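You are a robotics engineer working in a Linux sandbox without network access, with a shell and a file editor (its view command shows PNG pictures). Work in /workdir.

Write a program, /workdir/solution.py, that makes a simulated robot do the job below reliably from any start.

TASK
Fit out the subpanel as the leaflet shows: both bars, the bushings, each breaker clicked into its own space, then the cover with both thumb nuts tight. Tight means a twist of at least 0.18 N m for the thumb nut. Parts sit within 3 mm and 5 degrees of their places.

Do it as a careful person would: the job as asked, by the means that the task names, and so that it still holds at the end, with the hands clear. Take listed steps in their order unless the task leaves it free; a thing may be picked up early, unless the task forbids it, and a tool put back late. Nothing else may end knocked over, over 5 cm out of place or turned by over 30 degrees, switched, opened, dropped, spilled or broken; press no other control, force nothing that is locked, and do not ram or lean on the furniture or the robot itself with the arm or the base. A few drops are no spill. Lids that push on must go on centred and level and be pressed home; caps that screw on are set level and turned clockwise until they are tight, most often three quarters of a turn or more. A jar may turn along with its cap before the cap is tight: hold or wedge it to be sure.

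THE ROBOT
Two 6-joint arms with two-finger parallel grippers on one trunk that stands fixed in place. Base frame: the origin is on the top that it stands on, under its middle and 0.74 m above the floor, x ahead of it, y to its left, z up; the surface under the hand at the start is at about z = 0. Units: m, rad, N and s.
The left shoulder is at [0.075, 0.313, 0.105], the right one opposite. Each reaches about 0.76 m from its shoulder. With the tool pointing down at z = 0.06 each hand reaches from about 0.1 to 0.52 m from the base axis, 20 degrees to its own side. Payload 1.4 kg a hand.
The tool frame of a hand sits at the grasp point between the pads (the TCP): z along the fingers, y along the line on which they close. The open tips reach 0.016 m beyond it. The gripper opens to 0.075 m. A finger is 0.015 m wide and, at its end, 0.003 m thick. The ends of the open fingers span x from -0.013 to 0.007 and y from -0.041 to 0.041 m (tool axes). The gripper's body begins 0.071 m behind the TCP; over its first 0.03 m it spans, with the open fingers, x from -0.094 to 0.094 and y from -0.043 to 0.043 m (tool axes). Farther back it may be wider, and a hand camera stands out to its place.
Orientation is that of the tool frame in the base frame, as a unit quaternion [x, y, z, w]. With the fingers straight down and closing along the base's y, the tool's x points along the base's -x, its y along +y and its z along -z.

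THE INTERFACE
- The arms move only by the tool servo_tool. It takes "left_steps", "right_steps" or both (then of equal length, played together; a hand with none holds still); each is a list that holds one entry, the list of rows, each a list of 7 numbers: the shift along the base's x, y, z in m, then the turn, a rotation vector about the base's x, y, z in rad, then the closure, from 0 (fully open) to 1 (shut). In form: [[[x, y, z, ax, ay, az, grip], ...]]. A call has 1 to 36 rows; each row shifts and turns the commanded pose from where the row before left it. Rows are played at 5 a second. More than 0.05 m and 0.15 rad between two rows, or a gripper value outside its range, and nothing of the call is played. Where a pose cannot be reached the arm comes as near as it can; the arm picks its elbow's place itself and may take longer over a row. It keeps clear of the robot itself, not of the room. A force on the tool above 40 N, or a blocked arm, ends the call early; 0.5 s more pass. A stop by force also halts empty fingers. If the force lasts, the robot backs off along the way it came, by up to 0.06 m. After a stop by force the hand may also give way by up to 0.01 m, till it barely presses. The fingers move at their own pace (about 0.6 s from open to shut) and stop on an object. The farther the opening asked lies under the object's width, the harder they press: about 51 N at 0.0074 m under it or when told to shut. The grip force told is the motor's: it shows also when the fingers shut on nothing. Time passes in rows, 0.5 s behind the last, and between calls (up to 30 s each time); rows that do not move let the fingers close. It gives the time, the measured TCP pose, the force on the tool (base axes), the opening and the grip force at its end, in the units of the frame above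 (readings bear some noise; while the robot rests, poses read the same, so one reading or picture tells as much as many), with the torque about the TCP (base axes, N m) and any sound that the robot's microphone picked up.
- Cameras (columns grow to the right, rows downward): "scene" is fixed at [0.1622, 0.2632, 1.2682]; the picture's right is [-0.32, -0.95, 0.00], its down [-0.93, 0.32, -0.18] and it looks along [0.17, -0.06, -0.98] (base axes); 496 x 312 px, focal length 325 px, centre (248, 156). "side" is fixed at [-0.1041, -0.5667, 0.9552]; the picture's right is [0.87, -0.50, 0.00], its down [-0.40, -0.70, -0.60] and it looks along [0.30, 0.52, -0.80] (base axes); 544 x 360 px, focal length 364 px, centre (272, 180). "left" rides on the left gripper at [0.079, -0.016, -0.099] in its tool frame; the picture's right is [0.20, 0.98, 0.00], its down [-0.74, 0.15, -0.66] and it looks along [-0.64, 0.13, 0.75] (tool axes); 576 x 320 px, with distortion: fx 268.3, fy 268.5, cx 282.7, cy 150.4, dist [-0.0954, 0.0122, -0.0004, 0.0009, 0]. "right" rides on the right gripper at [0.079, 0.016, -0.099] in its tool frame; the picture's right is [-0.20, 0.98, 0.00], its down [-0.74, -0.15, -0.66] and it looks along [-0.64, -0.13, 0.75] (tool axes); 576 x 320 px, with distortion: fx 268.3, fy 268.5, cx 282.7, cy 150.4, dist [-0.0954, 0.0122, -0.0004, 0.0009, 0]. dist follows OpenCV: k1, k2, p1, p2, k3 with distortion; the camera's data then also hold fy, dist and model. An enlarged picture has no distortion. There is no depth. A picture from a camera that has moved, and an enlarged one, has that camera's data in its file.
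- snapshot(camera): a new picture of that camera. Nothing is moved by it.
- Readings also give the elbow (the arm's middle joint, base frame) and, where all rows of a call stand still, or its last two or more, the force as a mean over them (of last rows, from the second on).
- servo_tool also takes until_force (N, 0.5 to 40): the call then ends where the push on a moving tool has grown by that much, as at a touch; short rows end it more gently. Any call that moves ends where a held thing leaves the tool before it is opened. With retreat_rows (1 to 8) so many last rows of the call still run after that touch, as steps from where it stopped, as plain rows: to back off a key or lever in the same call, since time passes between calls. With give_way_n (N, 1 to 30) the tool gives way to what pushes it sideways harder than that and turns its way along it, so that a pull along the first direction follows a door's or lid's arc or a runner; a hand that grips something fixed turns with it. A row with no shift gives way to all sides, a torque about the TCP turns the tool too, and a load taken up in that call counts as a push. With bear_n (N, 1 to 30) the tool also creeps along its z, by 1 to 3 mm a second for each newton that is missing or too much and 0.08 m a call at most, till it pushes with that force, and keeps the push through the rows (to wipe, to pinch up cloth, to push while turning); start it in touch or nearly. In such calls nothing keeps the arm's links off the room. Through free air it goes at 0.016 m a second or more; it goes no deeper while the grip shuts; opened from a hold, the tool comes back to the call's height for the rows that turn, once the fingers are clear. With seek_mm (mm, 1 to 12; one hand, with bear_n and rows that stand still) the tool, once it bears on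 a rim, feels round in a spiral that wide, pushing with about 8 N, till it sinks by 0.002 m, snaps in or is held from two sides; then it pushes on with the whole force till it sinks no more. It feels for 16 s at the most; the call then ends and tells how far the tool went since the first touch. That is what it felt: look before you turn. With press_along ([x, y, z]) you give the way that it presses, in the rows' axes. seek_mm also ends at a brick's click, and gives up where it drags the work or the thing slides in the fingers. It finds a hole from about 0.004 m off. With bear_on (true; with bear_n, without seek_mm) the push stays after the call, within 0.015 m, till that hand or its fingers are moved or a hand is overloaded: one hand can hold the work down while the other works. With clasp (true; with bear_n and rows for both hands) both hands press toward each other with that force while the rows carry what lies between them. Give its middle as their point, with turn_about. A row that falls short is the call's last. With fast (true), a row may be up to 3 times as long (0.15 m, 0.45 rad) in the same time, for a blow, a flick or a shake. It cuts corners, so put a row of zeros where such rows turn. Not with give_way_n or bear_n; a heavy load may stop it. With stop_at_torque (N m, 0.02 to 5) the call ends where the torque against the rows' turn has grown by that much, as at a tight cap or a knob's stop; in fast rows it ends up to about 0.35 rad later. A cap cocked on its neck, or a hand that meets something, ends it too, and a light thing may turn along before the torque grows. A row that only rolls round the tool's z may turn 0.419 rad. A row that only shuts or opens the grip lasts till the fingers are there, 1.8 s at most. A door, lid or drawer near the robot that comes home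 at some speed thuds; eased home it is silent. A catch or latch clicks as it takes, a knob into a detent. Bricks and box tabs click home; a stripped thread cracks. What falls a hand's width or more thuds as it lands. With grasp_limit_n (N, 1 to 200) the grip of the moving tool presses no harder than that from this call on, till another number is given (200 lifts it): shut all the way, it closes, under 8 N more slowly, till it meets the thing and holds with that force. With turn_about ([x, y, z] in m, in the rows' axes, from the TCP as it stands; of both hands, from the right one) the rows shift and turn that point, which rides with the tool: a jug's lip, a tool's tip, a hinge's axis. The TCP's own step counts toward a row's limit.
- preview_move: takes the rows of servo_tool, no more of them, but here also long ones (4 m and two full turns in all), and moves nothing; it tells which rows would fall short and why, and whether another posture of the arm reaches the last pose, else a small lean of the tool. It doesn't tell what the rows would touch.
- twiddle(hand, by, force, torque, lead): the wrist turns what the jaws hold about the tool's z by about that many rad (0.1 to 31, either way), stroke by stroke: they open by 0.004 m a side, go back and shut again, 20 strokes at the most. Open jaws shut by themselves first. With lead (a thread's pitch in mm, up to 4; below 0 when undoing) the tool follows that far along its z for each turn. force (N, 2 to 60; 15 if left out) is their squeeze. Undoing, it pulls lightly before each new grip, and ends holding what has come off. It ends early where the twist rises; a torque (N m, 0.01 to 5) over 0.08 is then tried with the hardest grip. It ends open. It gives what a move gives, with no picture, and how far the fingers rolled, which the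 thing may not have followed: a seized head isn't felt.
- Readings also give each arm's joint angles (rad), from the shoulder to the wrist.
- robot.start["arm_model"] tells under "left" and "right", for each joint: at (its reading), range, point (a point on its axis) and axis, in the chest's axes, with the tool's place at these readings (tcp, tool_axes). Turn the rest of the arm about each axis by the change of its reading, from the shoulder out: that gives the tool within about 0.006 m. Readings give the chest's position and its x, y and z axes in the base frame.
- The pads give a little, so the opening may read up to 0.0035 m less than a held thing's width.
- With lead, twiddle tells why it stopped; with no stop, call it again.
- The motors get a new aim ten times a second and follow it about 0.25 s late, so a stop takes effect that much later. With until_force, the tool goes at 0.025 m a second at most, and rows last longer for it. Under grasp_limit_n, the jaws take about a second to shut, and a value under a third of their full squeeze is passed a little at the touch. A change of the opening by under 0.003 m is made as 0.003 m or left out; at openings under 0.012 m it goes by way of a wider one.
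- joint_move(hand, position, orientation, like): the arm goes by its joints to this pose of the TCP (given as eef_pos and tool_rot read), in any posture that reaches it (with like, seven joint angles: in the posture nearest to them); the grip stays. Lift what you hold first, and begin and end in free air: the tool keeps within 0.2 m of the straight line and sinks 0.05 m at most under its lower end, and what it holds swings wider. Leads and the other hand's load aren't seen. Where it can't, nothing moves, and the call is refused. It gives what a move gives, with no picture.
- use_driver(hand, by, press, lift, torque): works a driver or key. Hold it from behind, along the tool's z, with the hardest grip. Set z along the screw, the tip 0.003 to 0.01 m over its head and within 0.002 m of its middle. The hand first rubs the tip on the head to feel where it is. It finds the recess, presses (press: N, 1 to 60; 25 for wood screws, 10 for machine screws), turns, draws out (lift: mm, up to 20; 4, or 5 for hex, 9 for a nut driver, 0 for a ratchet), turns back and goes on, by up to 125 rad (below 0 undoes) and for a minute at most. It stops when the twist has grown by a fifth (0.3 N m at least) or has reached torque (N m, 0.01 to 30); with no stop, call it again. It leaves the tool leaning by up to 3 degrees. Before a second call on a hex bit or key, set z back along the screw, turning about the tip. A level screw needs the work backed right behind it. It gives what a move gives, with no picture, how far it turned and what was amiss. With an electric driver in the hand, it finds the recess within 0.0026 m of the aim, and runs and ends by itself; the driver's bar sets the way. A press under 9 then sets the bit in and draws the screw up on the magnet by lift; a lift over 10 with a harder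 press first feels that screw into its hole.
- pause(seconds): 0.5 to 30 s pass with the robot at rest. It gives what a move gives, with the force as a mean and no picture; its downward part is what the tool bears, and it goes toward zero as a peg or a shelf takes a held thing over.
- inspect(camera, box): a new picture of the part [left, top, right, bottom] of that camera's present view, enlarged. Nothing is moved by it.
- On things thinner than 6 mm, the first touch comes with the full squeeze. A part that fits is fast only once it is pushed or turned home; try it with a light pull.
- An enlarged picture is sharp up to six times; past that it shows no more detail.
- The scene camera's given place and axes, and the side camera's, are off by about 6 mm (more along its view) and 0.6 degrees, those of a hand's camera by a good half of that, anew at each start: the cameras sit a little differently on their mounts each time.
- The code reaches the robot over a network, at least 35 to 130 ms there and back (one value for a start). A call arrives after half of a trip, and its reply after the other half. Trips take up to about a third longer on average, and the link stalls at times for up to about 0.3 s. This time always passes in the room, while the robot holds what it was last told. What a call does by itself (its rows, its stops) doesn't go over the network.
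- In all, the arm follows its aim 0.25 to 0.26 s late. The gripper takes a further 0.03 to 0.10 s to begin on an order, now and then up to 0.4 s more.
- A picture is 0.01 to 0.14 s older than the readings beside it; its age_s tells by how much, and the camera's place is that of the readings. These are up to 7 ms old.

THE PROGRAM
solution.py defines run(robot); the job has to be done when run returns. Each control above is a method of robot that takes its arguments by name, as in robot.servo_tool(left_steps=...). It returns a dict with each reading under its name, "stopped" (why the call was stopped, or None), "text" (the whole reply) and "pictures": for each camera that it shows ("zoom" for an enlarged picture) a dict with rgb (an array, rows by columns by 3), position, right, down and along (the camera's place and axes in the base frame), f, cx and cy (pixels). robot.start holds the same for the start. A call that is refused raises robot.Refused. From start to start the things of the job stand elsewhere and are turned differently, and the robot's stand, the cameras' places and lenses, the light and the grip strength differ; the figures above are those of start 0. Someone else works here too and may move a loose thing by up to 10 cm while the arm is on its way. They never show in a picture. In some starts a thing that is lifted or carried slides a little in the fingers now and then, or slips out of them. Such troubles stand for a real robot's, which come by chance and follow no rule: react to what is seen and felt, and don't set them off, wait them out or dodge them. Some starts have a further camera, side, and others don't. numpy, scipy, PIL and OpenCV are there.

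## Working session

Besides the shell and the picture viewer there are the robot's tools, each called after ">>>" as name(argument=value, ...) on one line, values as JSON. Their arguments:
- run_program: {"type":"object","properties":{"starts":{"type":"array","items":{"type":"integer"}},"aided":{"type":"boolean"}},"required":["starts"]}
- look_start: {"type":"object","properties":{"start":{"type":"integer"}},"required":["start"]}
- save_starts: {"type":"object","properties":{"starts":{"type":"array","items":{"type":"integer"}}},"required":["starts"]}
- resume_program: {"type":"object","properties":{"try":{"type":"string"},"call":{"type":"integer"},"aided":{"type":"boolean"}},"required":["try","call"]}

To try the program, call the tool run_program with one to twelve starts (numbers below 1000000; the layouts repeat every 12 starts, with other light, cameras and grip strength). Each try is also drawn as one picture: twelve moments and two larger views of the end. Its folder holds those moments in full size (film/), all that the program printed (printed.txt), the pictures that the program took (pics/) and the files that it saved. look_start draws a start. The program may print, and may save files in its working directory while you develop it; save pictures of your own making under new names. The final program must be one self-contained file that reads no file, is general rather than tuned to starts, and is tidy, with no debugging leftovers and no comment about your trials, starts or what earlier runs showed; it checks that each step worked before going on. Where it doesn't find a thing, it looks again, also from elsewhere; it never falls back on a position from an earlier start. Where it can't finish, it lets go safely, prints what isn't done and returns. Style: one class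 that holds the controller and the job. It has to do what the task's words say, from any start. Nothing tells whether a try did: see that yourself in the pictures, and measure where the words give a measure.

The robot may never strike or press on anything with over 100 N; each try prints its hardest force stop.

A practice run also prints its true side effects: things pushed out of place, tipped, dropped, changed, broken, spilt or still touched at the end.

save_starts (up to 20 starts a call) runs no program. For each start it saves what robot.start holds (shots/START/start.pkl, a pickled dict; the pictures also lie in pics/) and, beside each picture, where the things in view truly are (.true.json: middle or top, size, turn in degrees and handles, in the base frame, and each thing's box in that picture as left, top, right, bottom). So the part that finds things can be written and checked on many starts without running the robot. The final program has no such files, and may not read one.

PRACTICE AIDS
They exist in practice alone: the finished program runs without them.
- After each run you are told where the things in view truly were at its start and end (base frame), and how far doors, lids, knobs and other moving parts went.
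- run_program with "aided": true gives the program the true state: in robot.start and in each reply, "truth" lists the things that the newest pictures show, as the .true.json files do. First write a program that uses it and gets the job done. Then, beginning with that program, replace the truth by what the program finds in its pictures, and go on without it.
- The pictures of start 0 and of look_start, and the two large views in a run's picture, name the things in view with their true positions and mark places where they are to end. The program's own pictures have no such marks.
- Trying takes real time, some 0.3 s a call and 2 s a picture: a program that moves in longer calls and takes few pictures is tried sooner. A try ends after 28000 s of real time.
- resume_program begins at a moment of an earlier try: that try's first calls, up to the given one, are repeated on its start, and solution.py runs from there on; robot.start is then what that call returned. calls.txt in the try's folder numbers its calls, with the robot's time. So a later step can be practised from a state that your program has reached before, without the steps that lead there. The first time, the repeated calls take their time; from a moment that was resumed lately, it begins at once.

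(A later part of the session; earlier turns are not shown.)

```bash
cd /workdir; cat src/c_view.py; cat dev/harness.py dev/full.py dev/rawlib.py dev/ed.py dev/t_plan.py dev/sm.sh
```

```text
# ---------------------------------------------------------------- pictures

def view(picture, place=None):
    """An undistorted picture with its camera; place overrides where the camera is said to be."""
    if place is None:
        axes = np.c_[picture["right"], picture["down"], picture["along"]]
        place = pose(picture["position"], Rotation.from_matrix(axes).as_matrix())
    rgb = np.asarray(picture["rgb"])
    return NS(rgb=rgb, T=place, f=picture["f"], c=np.array([picture["cx"], picture["cy"]]) - 0.5,
              grey=cv2.GaussianBlur(np.sqrt(rgb.astype(np.float32) + 10) * 20, (0, 0), 0.8),
              blind=np.zeros(rgb.shape[:2], np.uint8), strokes={}, odds=None)


def pixels(v, points):
    X = apply(inv(v.T), points)
    return v.c + v.f * X[..., :2] / np.maximum(X[..., 2:], 1e-3)


def on_level(v, uv, height):
    """Where the rays of pixels meet a level plane."""
    rays = np.concatenate([(uv - v.c) / v.f, np.ones(uv.shape[:-1] + (1,))], -1) @ v.T[:3, :3].T
    return v.T[:3, 3] + rays * (height - v.T[2, 3]) / np.minimum(rays[..., 2:], -1e-3)


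def paint(image, v, points, value=1):
    """Fill the outline that a convex body has in a picture."""
    points = points[apply(inv(v.T), points)[:, 2] > 0.01]
    if len(points) > 2:
        corners = np.round(pixels(v, points).clip(-5000, 5000)).astype(np.int32)
        cv2.fillConvexPoly(image, cv2.convexHull(corners), value)


def hidden(hulls, eye, points):
    rays = points - eye
    end = 1 - 0.6 * MM / norm(rays, axis=1)
    out = np.zeros(len(points), bool)
    for hull in hulls:
        rate = rays @ hull[:, :3].T
        with np.errstate(divide="ignore", invalid="ignore"):
            t = -(hull[:, :3] @ eye + hull[:, 3] + 5e-5) / rate
        enter, leave = np.where(rate < 0, t, 0).max(1), np.where(rate > 0, t, 9).min(1)
        out |= (enter < leave) & (enter < end) & (leave > 0)
    return out


def in_sight(v, s, T, points, facing, others=()):
    """Indices of a shape's points that face the camera and that nothing covers."""
    world = apply(T, points)
    uv = pixels(v, world)
    i = np.flatnonzero(facing & (uv > 3).all(1) & (uv < np.array(v.blind.shape[::-1]) - 4).all(1))
    i = i[v.blind[uv[i, 1].astype(int), uv[i, 0].astype(int)] == 0]
    for other, place in [(s, T), *others]:
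        back = inv(place)
        i = i[~hidden(other.hulls, apply(back, v.T[:3, 3]), apply(back, world[i]))]
    return i


def seen_edges(v, s, T, others=()):
    rays = apply(inv(T), v.T[:3, 3]) - s.edge
    one, two = (rays * s.side1).sum(1) > 0, (rays * s.side2).sum(1) > 0
    return in_sight(v, s, T, s.edge, np.where(s.rounded, one ^ two, one | two), others)


def edge_normals(v, s, T, i):
    uv = pixels(v, apply(T, s.edge[i]))
    t = pixels(v, apply(T, s.edge[i] + 1e-4 * s.along[i])) - uv
    t /= norm(t, axis=1)[:, None] + 1e-12
    return uv, np.c_[-t[:, 1], t[:, 0]]


def steps_across(v, uv, n, reach):
    """Offsets and strengths of the changes in colour on short lines across edges."""
    k = np.arange(-reach - 1, reach + 1.01, 0.5)
    profile = 0
    for aside in (-1.5, 0, 1.5):
        grid = ((uv + aside * np.c_[n[:, 1], -n[:, 0]])[:, None] + k[:, None] * n[:, None]).astype(np.float32)
        profile = profile + cv2.remap(v.grey, grid[..., 0], grid[..., 1], cv2.INTER_LINEAR,
                                      borderMode=cv2.BORDER_REPLICATE) / 3
    change = norm(profile[:, 2:] - profile[:, :-2], axis=2)
    before, here, after = change[:, :-2], change[:, 1:-1], change[:, 2:]
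    peak = (here >= before) & (here > after)
    offset = k[2:-2] + 0.25 * (before - after) / np.minimum(before - 2 * here + after, -1e-6)
    return np.where(peak, offset, 99), np.where(peak, here, 0)


def about(centre, x):
    """A shift and a turn about a point."""
    R = rot(x[3:])
    return pose(centre + x[:3] - R @ centre, R)


def apart(s, T, old):
    """The shift and the turn about its middle that bring a shape from an old pose to T."""
    return np.r_[apply(T, s.centre) - apply(old, s.centre), rotvec(T @ inv(old))]


def lever(arm):
    """How a point moves with a shift and a turn about another that lies an arm's length before it."""
    return np.block([[np.eye(3), np.cross(arm, np.eye(3))], [np.zeros((3, 3)), np.eye(3)]])


def pixel_rates(v, points, centre):
    """How the pixels of points move (n, 2, 6) with a shift and a turn about a centre."""
    X = apply(inv(v.T), points)
    pull = (np.eye(2, 3) - X[:, :2, None] / X[:, 2:, None] * UP) * v.f / X[:, 2:, None] @ v.T[:3, :3].T
    return np.concatenate([pull, np.cross((points - centre)[:, None], pull)], -1)


def fit(v, s, T, doubt, reaches=(8, 5, 3, 2), others=(), prior=None):
    """Pull a shape's edges onto the picture's. doubt: the covariance of how far it may be from the prior."""
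    prior, weight = T if prior is None else prior, inv(doubt)
    for reach in reaches:
        i = seen_edges(v, s, T, others)
        if len(i) < 12:
            return NS(T=T, match=0.0, count=0, info=np.zeros((6, 6)))
        uv, n = edge_normals(v, s, T, i)
        offset, strength = steps_across(v, uv, n, reach)
        trust, rows = strength ** 2 / (strength ** 2 + 49), np.arange(len(i))
        for again in range(4):
            world, centre = apply(T, s.edge[i]), apply(T, s.centre)
            now = ((pixels(v, world) - uv) * n).sum(1)
            scale = max(reach / (1.5 + again), 0.7)
            j = (trust * np.sqrt(strength + 5) / (1 + ((offset - now[:, None]) / scale) ** 2)).argmax(1)
            miss = offset[rows, j] - now
            w = trust[rows, j] / (1 + (miss / scale) ** 2) ** 2 / 4
            J = (n[:, :, None] * pixel_rates(v, world, centre)).sum(1)
            info = J.T @ (J * w[:, None])
            T = about(centre, np.linalg.solve(info + weight, J.T @ (w * miss) - weight @ apart(s, T, prior))) @ T
    return NS(T=T, match=float((trust[rows, j] * (np.abs(miss) < 1.2)).mean()), count=len(i), info=info)


def strokes(v, blur):
    """For eight directions, how clearly the picture has an edge across them."""
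    if blur not in v.strokes:
        gx, gy = cv2.Sobel(v.grey, cv2.CV_32F, 1, 0) / 8, cv2.Sobel(v.grey, cv2.CV_32F, 0, 1) / 8
        xx, xy, yy = (gx * gx).sum(2), (gx * gy).sum(2), (gy * gy).sum(2)
        maps = []
        for a in np.arange(8) * np.pi / 8:
            share = (np.cos(a) ** 2 * xx + np.sin(2 * a) * xy + np.sin(a) ** 2 * yy) / (xx + yy + 40)
            maps.append(cv2.GaussianBlur((share * share * share * (v.blind == 0)).astype(np.float32), (0, 0), blur))
        v.strokes[blur] = np.array(maps)
    return v.strokes[blur]


def lookup(maps, layer, uv):
    at = np.rint(uv).astype(int)
    return maps[layer, at[..., 1].clip(0, maps.shape[1] - 1), at[..., 0].clip(0, maps.shape[2] - 1)]


def edge_scores(v, s, T, shifts, others=(), blur=1.5):
    """How well a shape's edges lie on the picture's, for each of some shifts."""
    i = seen_edges(v, s, T, others)
    if len(i) < 12:
        return np.zeros(len(shifts))
    i = i[::max(1, len(i) // 200)]
    _, n = edge_normals(v, s, T, i)
    layer = np.round(np.arctan2(n[:, 1], n[:, 0]) * 8 / np.pi).astype(int) % 8
    return lookup(strokes(v, blur), layer, pixels(v, apply(T, s.edge[i]) + shifts[:, None])).mean(1)


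def grid(reach, step, axes=((1, 0, 0), (0, 1, 0))):
    """Shifts (m) on a square grid in a plane; reach and step in mm."""
    k = np.arange(-int(reach / step), int(reach / step) + 1) * step * MM
    return np.stack(np.meshgrid(k, k), -1).reshape(-1, 2) @ np.array(axes, float)
import pickle, time, os, traceback, json
np.set_printoptions(precision=4, suppress=True, linewidth=200)
def _f(x, n=1): return '[' + ' '.join('%.*f' % (n, v) for v in np.ravel(x)) + ']'
def _p(x): return _f(np.asarray(x)[:3] / MM) + _f(np.degrees(np.asarray(x)[3:]))
def _short(k): return ''.join(w[:2] for w in k.name.split())
_print = print
def print(*a, **k):
    if 'file' in k or __name__ == '__main__' or str(a[0]).startswith(('Not', 'The', 'EXC', 'FAILED', '>')): _print(*a, **k)
class Spy:
    def __init__(s, robot): s._r = robot; s.start = robot.start; s.Refused = robot.Refused; s.calls = 0; s.truth = None; s.pics = 0
    def __getattr__(s, name):
        def call(**kw):
            s.calls += 1; r = getattr(s._r, name)(**kw); s.pics += name == 'inspect'
            if r.get('truth') is not None: s.truth = r['truth']
            return r
        return call
class _P(pickle.Pickler):
    def persistent_id(s, o): return o.name if isinstance(o, NS) and hasattr(o, 'yaws') else None
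class _U(pickle.Unpickler):
    def persistent_load(s, n): return KINDS[n]
class Dev(Fitter):
    SAVE, LIMIT = True, 2400
    def __init__(self, robot, state=None):
        self.out = open('log.txt', 'w'); self.t0 = time.time(); self.shown = None; self.npic = 0; spy = Spy(robot)
        if state:
            d = _U(open(state, 'rb')).load(); spy.calls = d.pop('calls'); self.__dict__.update(d); self.robot = spy; [vars(a).setdefault('astray', False) for a in self.arms]; vars(self).setdefault('hints', [])
        else: super().__init__(spy)
    def log(self, *a):
        print('%4d %5.0f' % (self.robot.calls, self.reply.get('time_s', -1)), *a, file=self.out, flush=True)
    def mark(self, tag):
        self.flush(); d = {k: v for k, v in self.__dict__.items() if k not in ('out', 'robot', 'shown', 't0', 'npic', 'persist')}
        d['reply'] = {k: v for k, v in self.reply.items() if k != 'pictures'}; d['calls'] = self.robot.calls
        _P(open('state_%d.pkl' % self.robot.calls, 'wb')).dump(d); self.log('== MARK', tag, 'real %.0f cpu %.0f pics %d rss %d' % (time.time() - self.t0, time.process_time(), self.robot.pics, __import__('resource').getrusage(0).ru_maxrss / 1000))
    def flush(self):
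        if self.shown is not None:
            n, v, marks = self.shown; self.shown = None; sc = 1 if v.source is self.scene else 1.5
            im = cv2.resize(v.rgb[..., ::-1], None, fx=sc, fy=sc, interpolation=cv2.INTER_CUBIC)
            cs, _ = cv2.findContours(v.blind, cv2.RETR_LIST, cv2.CHAIN_APPROX_SIMPLE); cv2.polylines(im, [(c * sc).astype(np.int32) for c in cs], True, (255, 128, 0), 1)
            for uv, col in marks:
                for u in uv: cv2.circle(im, tuple(np.round(((u + .5) * sc - .5) * 8).astype(int)), 5, col, -1, cv2.LINE_AA, 3)
            cv2.putText(im, str(n), (4, 16), 0, 0.55, (255, 0, 255), 2); os.makedirs('ov', exist_ok=True); cv2.imwrite('ov/%d.jpg' % n, im, [cv2.IMWRITE_JPEG_QUALITY, 88])
    def picture(self, source, around=None):
        self.flush(); v = super().picture(source, around); self.shown = (self.robot.calls, v, [])
        self.log('PIC', source.name, 'f %.0f' % v.f)
        if self.SAVE:
            os.makedirs('raw', exist_ok=True)
            _P(open('raw/%d.pkl' % self.robot.calls, 'wb')).dump(dict(jpg=cv2.imencode('.jpg', v.rgb, [cv2.IMWRITE_JPEG_QUALITY, 97, cv2.IMWRITE_JPEG_SAMPLING_FACTOR, cv2.IMWRITE_JPEG_SAMPLING_FACTOR_444])[1], T=v.T, f=v.f, c=v.c, blind=cv2.imencode('.png', v.blind)[1], source=source.name,
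                tool=None if source is self.scene else self.tool(source), gap=getattr(source, 'gap', 0), truth=self.robot.truth,
                things=[(t.kind, self.place_of(t), 'table' if t.parent is None else 'box' if t.parent is self.box else 'hand', (lambda H: H @ self.P @ H.T)(self.sensitivity(v, t))) for t in self.things]))
        return v
    def true_error(self, thing):
        c = apply(self.place_of(thing), thing.kind.shape.centre); tr = [t for t in self.robot.truth or [] if thing.kind.name in t['name'].replace('double ', '')]
        if not tr: return ''
        t = min(tr, key=lambda t: norm(c - t['centre'])); return 'true-err ' + _f((c - t['centre']) / MM, 0) + ' tilt %s' % t['tilt']
    def observe(self, v, thing):
        old, eye = self.place_of(thing), v.T; f = super().observe(v, thing); s = thing.kind.shape
        if distance(old, self.place_of(thing))[1] > 150: self.log('  FLIP', thing.kind.name); return f
        if f.count:
            w = NS(**{**vars(v), 'T': eye}); self.shown and self.shown[2].append((pixels(w, apply(f.T, s.edge[seen_edges(w, s, f.T, self.covering(w, thing))])), (0, 255, 0) if f.seen else (0, 0, 255)))
            j = getattr(f, 'verdict', None)
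            self.log('  obs', _short(thing.kind), 'T' if thing.parent is None else 'B' if thing.parent is self.box else 'H', f.seen, 'n%d m%.2f s%.0f' % (f.count, f.match, getattr(f, 'surprise', -1)), _p(apart(s, f.T, old)), 'j%.2f sh%.2f' % (j.score, j.shown) if j else '', self.true_error(thing))
        return f
    def play(self, a, poses, origin=None, **o):
        r0 = a.read; r = super().play(a, poses, origin, **o); pickle.dump((a.name, r0, np.array(poses[-3:]), a.read, a.force, r, o), open('moves.pkl', 'ab')); txt = self.reply['text']
        odd = [l for l in txt.split('\n') if not l.startswith(('left', 'right', 'time_s', 'chest', 'truth', 'stopped'))]
        self.log('  mv', a.name[0], len(poses), _f(self.tool(a)[:3, 3] / MM), 'miss', _p(np.r_[a.read[:3, 3] - poses[-1][:3, 3], rotvec(a.read @ inv(poses[-1]))]), 'F', _f(a.force, 0), 'gap %.1f' % (a.gap / MM), 'tz %.2f' % self.reply[a.name + '_ft_torque'][2] if 'stop_at_torque' in o else '', o or '', (r or '')[:90], ' '.join(odd)[:300])
        if not r and not o and distance(a.read, poses[-1])[0] > 0.008 and a.force[2] < 8: self.log('  TEXT', _f(a.q, 3), _f(self.reply[a.name + '_joint angles'], 3), [l[:400] for l in txt.split('\n') if not l.startswith(('left_', 'right_', 'time_s', 'chest', 'truth'))])
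        if r and 'left the tool' in r: self.log('DROP', a.held and a.held.kind.name, _f(self.tool(a)[:3, 3] / MM, 0), 'box', _f(self.box.T[:2, 3] / MM, 0), r[:20], 'of', len(poses))
        return r
    def take(self, a, thing, g):
        self.log('TAKE', thing.kind.name, a.name, 'axis', g.axis, 'odd' * g.odd, 'lean %.0f' % np.degrees(np.arccos(np.clip(-(self.place_of(thing) @ g.G)[2, 2], -1, 1))), _f(self.place_of(thing)[:3, 3] / MM, 0))
        r = super().take(a, thing, g); self.log('  in hand vs grasp', _p(untwist(thing.T @ g.G))) if r else self.log('  REPLAN'); return r
    def held_back(self, a, Q):
        r = super().held_back(a, Q); r and self.log('  HELDBACK', r, 'of', len(Q), 'leeway %.1f' % (self.leeway(a, Q).min() / MM)); return r
    def put_down(self, a, place):
        self.log('PUT', _f(place[:3, 3] / MM, 0)); super().put_down(a, place)
    def where(self, thing, seat, tag=''):
        d, r = self.misfit(thing, seat); self.log('  FIT', tag, _f(d), _f(r))
    def enter(self, a, seat, entry, height):
        self.where(a.held, seat, 'lined'); super().enter(a, seat, entry, height); self.where(a.held, seat, 'entered')
    def press(self, a, force):
        r = super().press(a, force); self.log('  PRESS', r); return r
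    def sits(self, a, thing, seat):
        r = super().sits(a, thing, seat); self.where(thing, seat, 'sits %s' % r); return r
    def hand_over(self, thing, parent, place, doubt):
        if parent is thing.parent and parent in self.arms: self.log('  SLID', _p(apart(thing.kind.shape, place, self.place_of(thing))))
        super().hand_over(thing, parent, place, doubt)
    def adopt(self, v, found):
        self.log('  ADOPT', found.kind.name, _f(found.T[:3, 3] / MM, 0), 'up', _f(found.T[2, :3]), 'score %.2f' % found.score); super().adopt(v, found)
    def recover(self):
        if self.reply['time_s'] > self.LIMIT: raise TimeoutError('dev limit')
        self.log('RECOVER'); super().recover()
    def persist(self, what, work, *args):
        def logged(*a):
            try: work(*a)
            except Exception as e:
                self.log('!! TROUBLE', what, repr(e)[:300]); seen.append(repr(e))
                if len(seen) > 3 and len(set(seen[-4:])) == 1: raise StopIteration
                raise
        self.log('STEP', what); seen = []
        try: r = super().persist(what, logged, *args)
        except StopIteration: r = False
        self.mark('done ' + what if r else 'FAILED ' + what); return r
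    def cal(self):
        for a in self.arms: l = self.x[a.slot]; self.log('CAL', a.name, _f(np.degrees(l[:10]), 2), _p(l[BASE]), _p(l[MOUNT]))
        self.log('CAL scene', _p(self.x[self.scene.slot]), 'box', _p(untwist(self.box.T)))
def guarded(body, robot, state=None):
    F = Dev(robot, state)
    try: body(F)
    except Exception as e:
        F.log(traceback.format_exc()); print('EXC', repr(e)[:200])
    F.mark('end')
def body(F):
    persist = F.persist; failed = []
    def go_on(what, work, *args):
        if what.startswith('tight') and failed and 'nut' in failed[-1] or what.endswith('nut') and any('cover' in f for f in failed): return True
        if not persist(what, work, *args):
            print('FAILED', what); failed.append(what)
            if any(a.held for a in F.arms): persist('withdraw', F.withdraw)
        return True
    F.persist = go_on
    try: F.work()
    finally: del F.persist; F.cal()
def run(robot): guarded(body,robot)
import sys,glob; sys.path.insert(0,'/workdir'); sys.path.insert(0,'/workdir/dev')
exec(open('/workdir/dev/core.py').read()); exec(open('/workdir/dev/harness.py').read())
import mont
def raw(path):
    d=_U(open(path,'rb')).load(); v=view(dict(rgb=cv2.imdecode(d['jpg'],1),f=d['f'],cx=d['c'][0]+.5,cy=d['c'][1]+.5),d['T']); v.blind=cv2.imdecode(d['blind'],0); v.d=NS(**d); return v
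def draw(v,items,scale=1,col=(0,255,0)):
    im=cv2.resize(v.rgb[...,::-1],None,fx=scale,fy=scale,interpolation=cv2.INTER_CUBIC)
    for s,T in items:
        for u in pixels(v,apply(T,s.edge[seen_edges(v,s,T)])): cv2.circle(im,tuple(np.round(((u+.5)*scale-.5)*8).astype(int)),5,col,-1,cv2.LINE_AA,3)
    return im
class _R:
    Refused=KeyError; truth=None; calls=0
def state(run,call=None):
    n,s=run.split('_'); ps=sorted(glob.glob(f'/workdir/runs/{int(n):03d}_start{s}/state_*.pkl'),key=lambda p:int(p.split('_')[-1][:-4]))
    if call=='all': return [int(p.split('_')[-1][:-4]) for p in ps]
    F=Fitter.__new__(Fitter); F.__dict__.update(_U(open([p for p in ps if p.endswith(f'_{call}.pkl')][0],'rb')).load()); F.robot=_R(); return F
def pic(run,call):
    n,s=run.split('_'); return raw(f'/workdir/runs/{int(n):03d}_start{s}/raw/{call}.pkl')
def moves(run):
    n,s=run.split('_'); f=open(f'/workdir/runs/{int(n):03d}_start{s}/moves.pkl','rb'); calls=[int(l.split()[0]) for l in open(f'/workdir/runs/{int(n):03d}_start{s}/log.txt') if '   mv ' in l]
    return {c:NS(**dict(zip('name r0 P read force stop o'.split(),pickle.load(f)))) for c in calls}
def why(F,a,Q,gap,skip=None,lim=0.012):
    frames,b=links(a.base,Q),F.other(a); local,needs=hand_points(a.name,gap); points,bodies=apply(frames[6],local),capsules(frames); o={'leeway':F.leeway(a,Q,F.parking(b))}
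    if a.held and a.held is not skip:
        skin=apply(a.held.T,a.held.kind.skin); S=apply(frames[6],skin); points,needs=np.concatenate([points,S],1),np.r_[needs,0.02*norm(skin,axis=1)]
    o['table']=3*(points[...,2]-needs).min(1); o['slats']=(F.over_slats(points)-needs).min(1)
    for i,(s,T,e) in enumerate(F.obstacles(skip)):
        nm=next((k.name for k in KINDS.values() if k.shape is s),'foot')+str(i); o[nm]=clearance([(s,T,e)],points,needs,0.025)
        if o[nm][0]<lim: d=clearance([(s,T,e)],points[0][:,None],np.zeros(1),0.03); j=d.argmin(); print('   ',nm,'nearest tool point',_f(apply(inv(frames[6][0]),points[0,j])/MM,0),'at %.1f'%(d[j]/MM),'in thing',_f(apply(inv(T),points[0,j])/MM,0))
    return {k:_f(v/MM) for k,v in o.items() if v.min()<lim}
import glob
def sub(f,a,b,n=1):
    f=glob.glob(f'/workdir/src/{f}_*.py')[0] if len(f)==1 else f
    s=open(f).read(); assert s.count(a)>=1,(f,a); open(f,'w').write(s.replace(a,b,n))
def method(f,name,new):
    """replace a whole def (method or function) by name"""
    import re
    f=glob.glob(f'/workdir/src/{f}_*.py')[0]; s=open(f).read()
    m=re.search(r'^( *)def %s\(.*?(?=\n\n+(?:\1)?[^\s]|\n\n+ {0,4}(?:def |@|# ---)|\n*\Z)'%name,s,re.S|re.M); assert m,name
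    open(f,'w').write(s[:m.start()]+new.strip('\n')+s[m.end():])
# offline: plan and route the whole job kinematically from the surveys of t_surv.py
exec(open('/workdir/dev/rawlib.py').read())
class G(Fitter):
    def held_back(s,a,Q): return None
def surveyed(n):
    F=G.__new__(G); F.__dict__.update(_U(open(f'/tmp/sv{n}.pkl','rb')).load())
    for t in F.things: t.lost=False
    for h in F.hints[:1]: F.adopt(None,h)
    return F
def put(F,a,q): F.note_pose(a,F.reading_for(a,q))
if __name__=='__main__':
  for st in map(int,sys.argv[1:]):
    F=surveyed(st); t1=time.time(); out=[]; tp=0
    for a in F.arms: put(F,a,F.parking(a))
    def go(a,T,gap):
        b=F.other(a); put(F,b,F.parking(b)); a.gap=gap; q=F.nearest(a,shifted(T,HOVER*UP))
        try: F.route(a,q,gap)
        except RuntimeError as e: out.append('NOWAY')
        put(F,a,q); return F.leeway(a,F.nearest(a,T)[None])[0]/MM
    for name,seats in steps():
        goals=[F.box.T@s for s in seats]; opts=F.at_hand(name)
        if not opts: out.append(name+' NONE'); continue
        s=''.join(w[:2] for w in name.split())+':'
        for _ in range(5):
            t=time.time(); cs=[c for c in(F.plan(th,goals) for th in opts) if c]; tp+=time.time()-t
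            if not cs: s+='NOPLAN'+_f(F.place_of(opts[0])[:2,3]/MM,0); F.hand_over(opts[0],F.box,goals[0],spread(*[1]*6)); break
            c=min(cs,key=lambda c:c.cost); th=c.thing; opts=[th]; a=c.arm; g=c.grasp; lean=lambda T:'%.0f'%np.degrees(np.arccos(np.clip(-T[2,2],-1,1)))
            s+='%s%d%s(%s>%s)'%(a.name[0],g.axis,'*%.1f'%g.cost if g.odd else '',lean(th.T@g.G),lean(c.place@g.G))
            l=go(a,th.T@g.G,g.opening); F.hand_over(th,a,F.tool(a)@inv(g.G),spread(*[1]*6)); th.grasp=g
            l=min(l,go(a,shifted(c.place,(F.held_short(th.kind,g) if c.final else 0)*UP)@g.G,g.width)); F.hand_over(th,F.box if c.final else None,c.place,spread(*[1]*6)); a.gap=g.opening
            if l<6: s+='*L%.0f'%l
            if c.final: break
        out.append(s)
    print(st,'plan %.0f all %.0f'%(tp,time.time()-t1),' '.join(o for o in out if '*' in o or 'NO' in o),flush=True)
#!/bin/bash
# summary of a run: repeated troubles are counted
for d in "$@"; do for f in /workdir/runs/$d*/log.txt; do echo "== $f"; grep -h "TROUBLE\|DROP\|FLIP\|FAILED\|SLID\|MARK end\|Traceback\|sits False" $f | sed 's/!! TROUBLE //; s/fitting the //; s/RuntimeError//; s/== MARK //' | cut -c1-${W:-120} | awk '{k=$0; sub(/^ *[0-9]+ +[0-9]+ /,"",k); if(k==p){n++}else{if(n)printf(" x%d",n+1); if(NR>1)print ""; printf("%s",$0); n=0}; p=k} END{if(n)printf(" x%d",n+1); print ""}' | head -${N:-25}; done; done
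```

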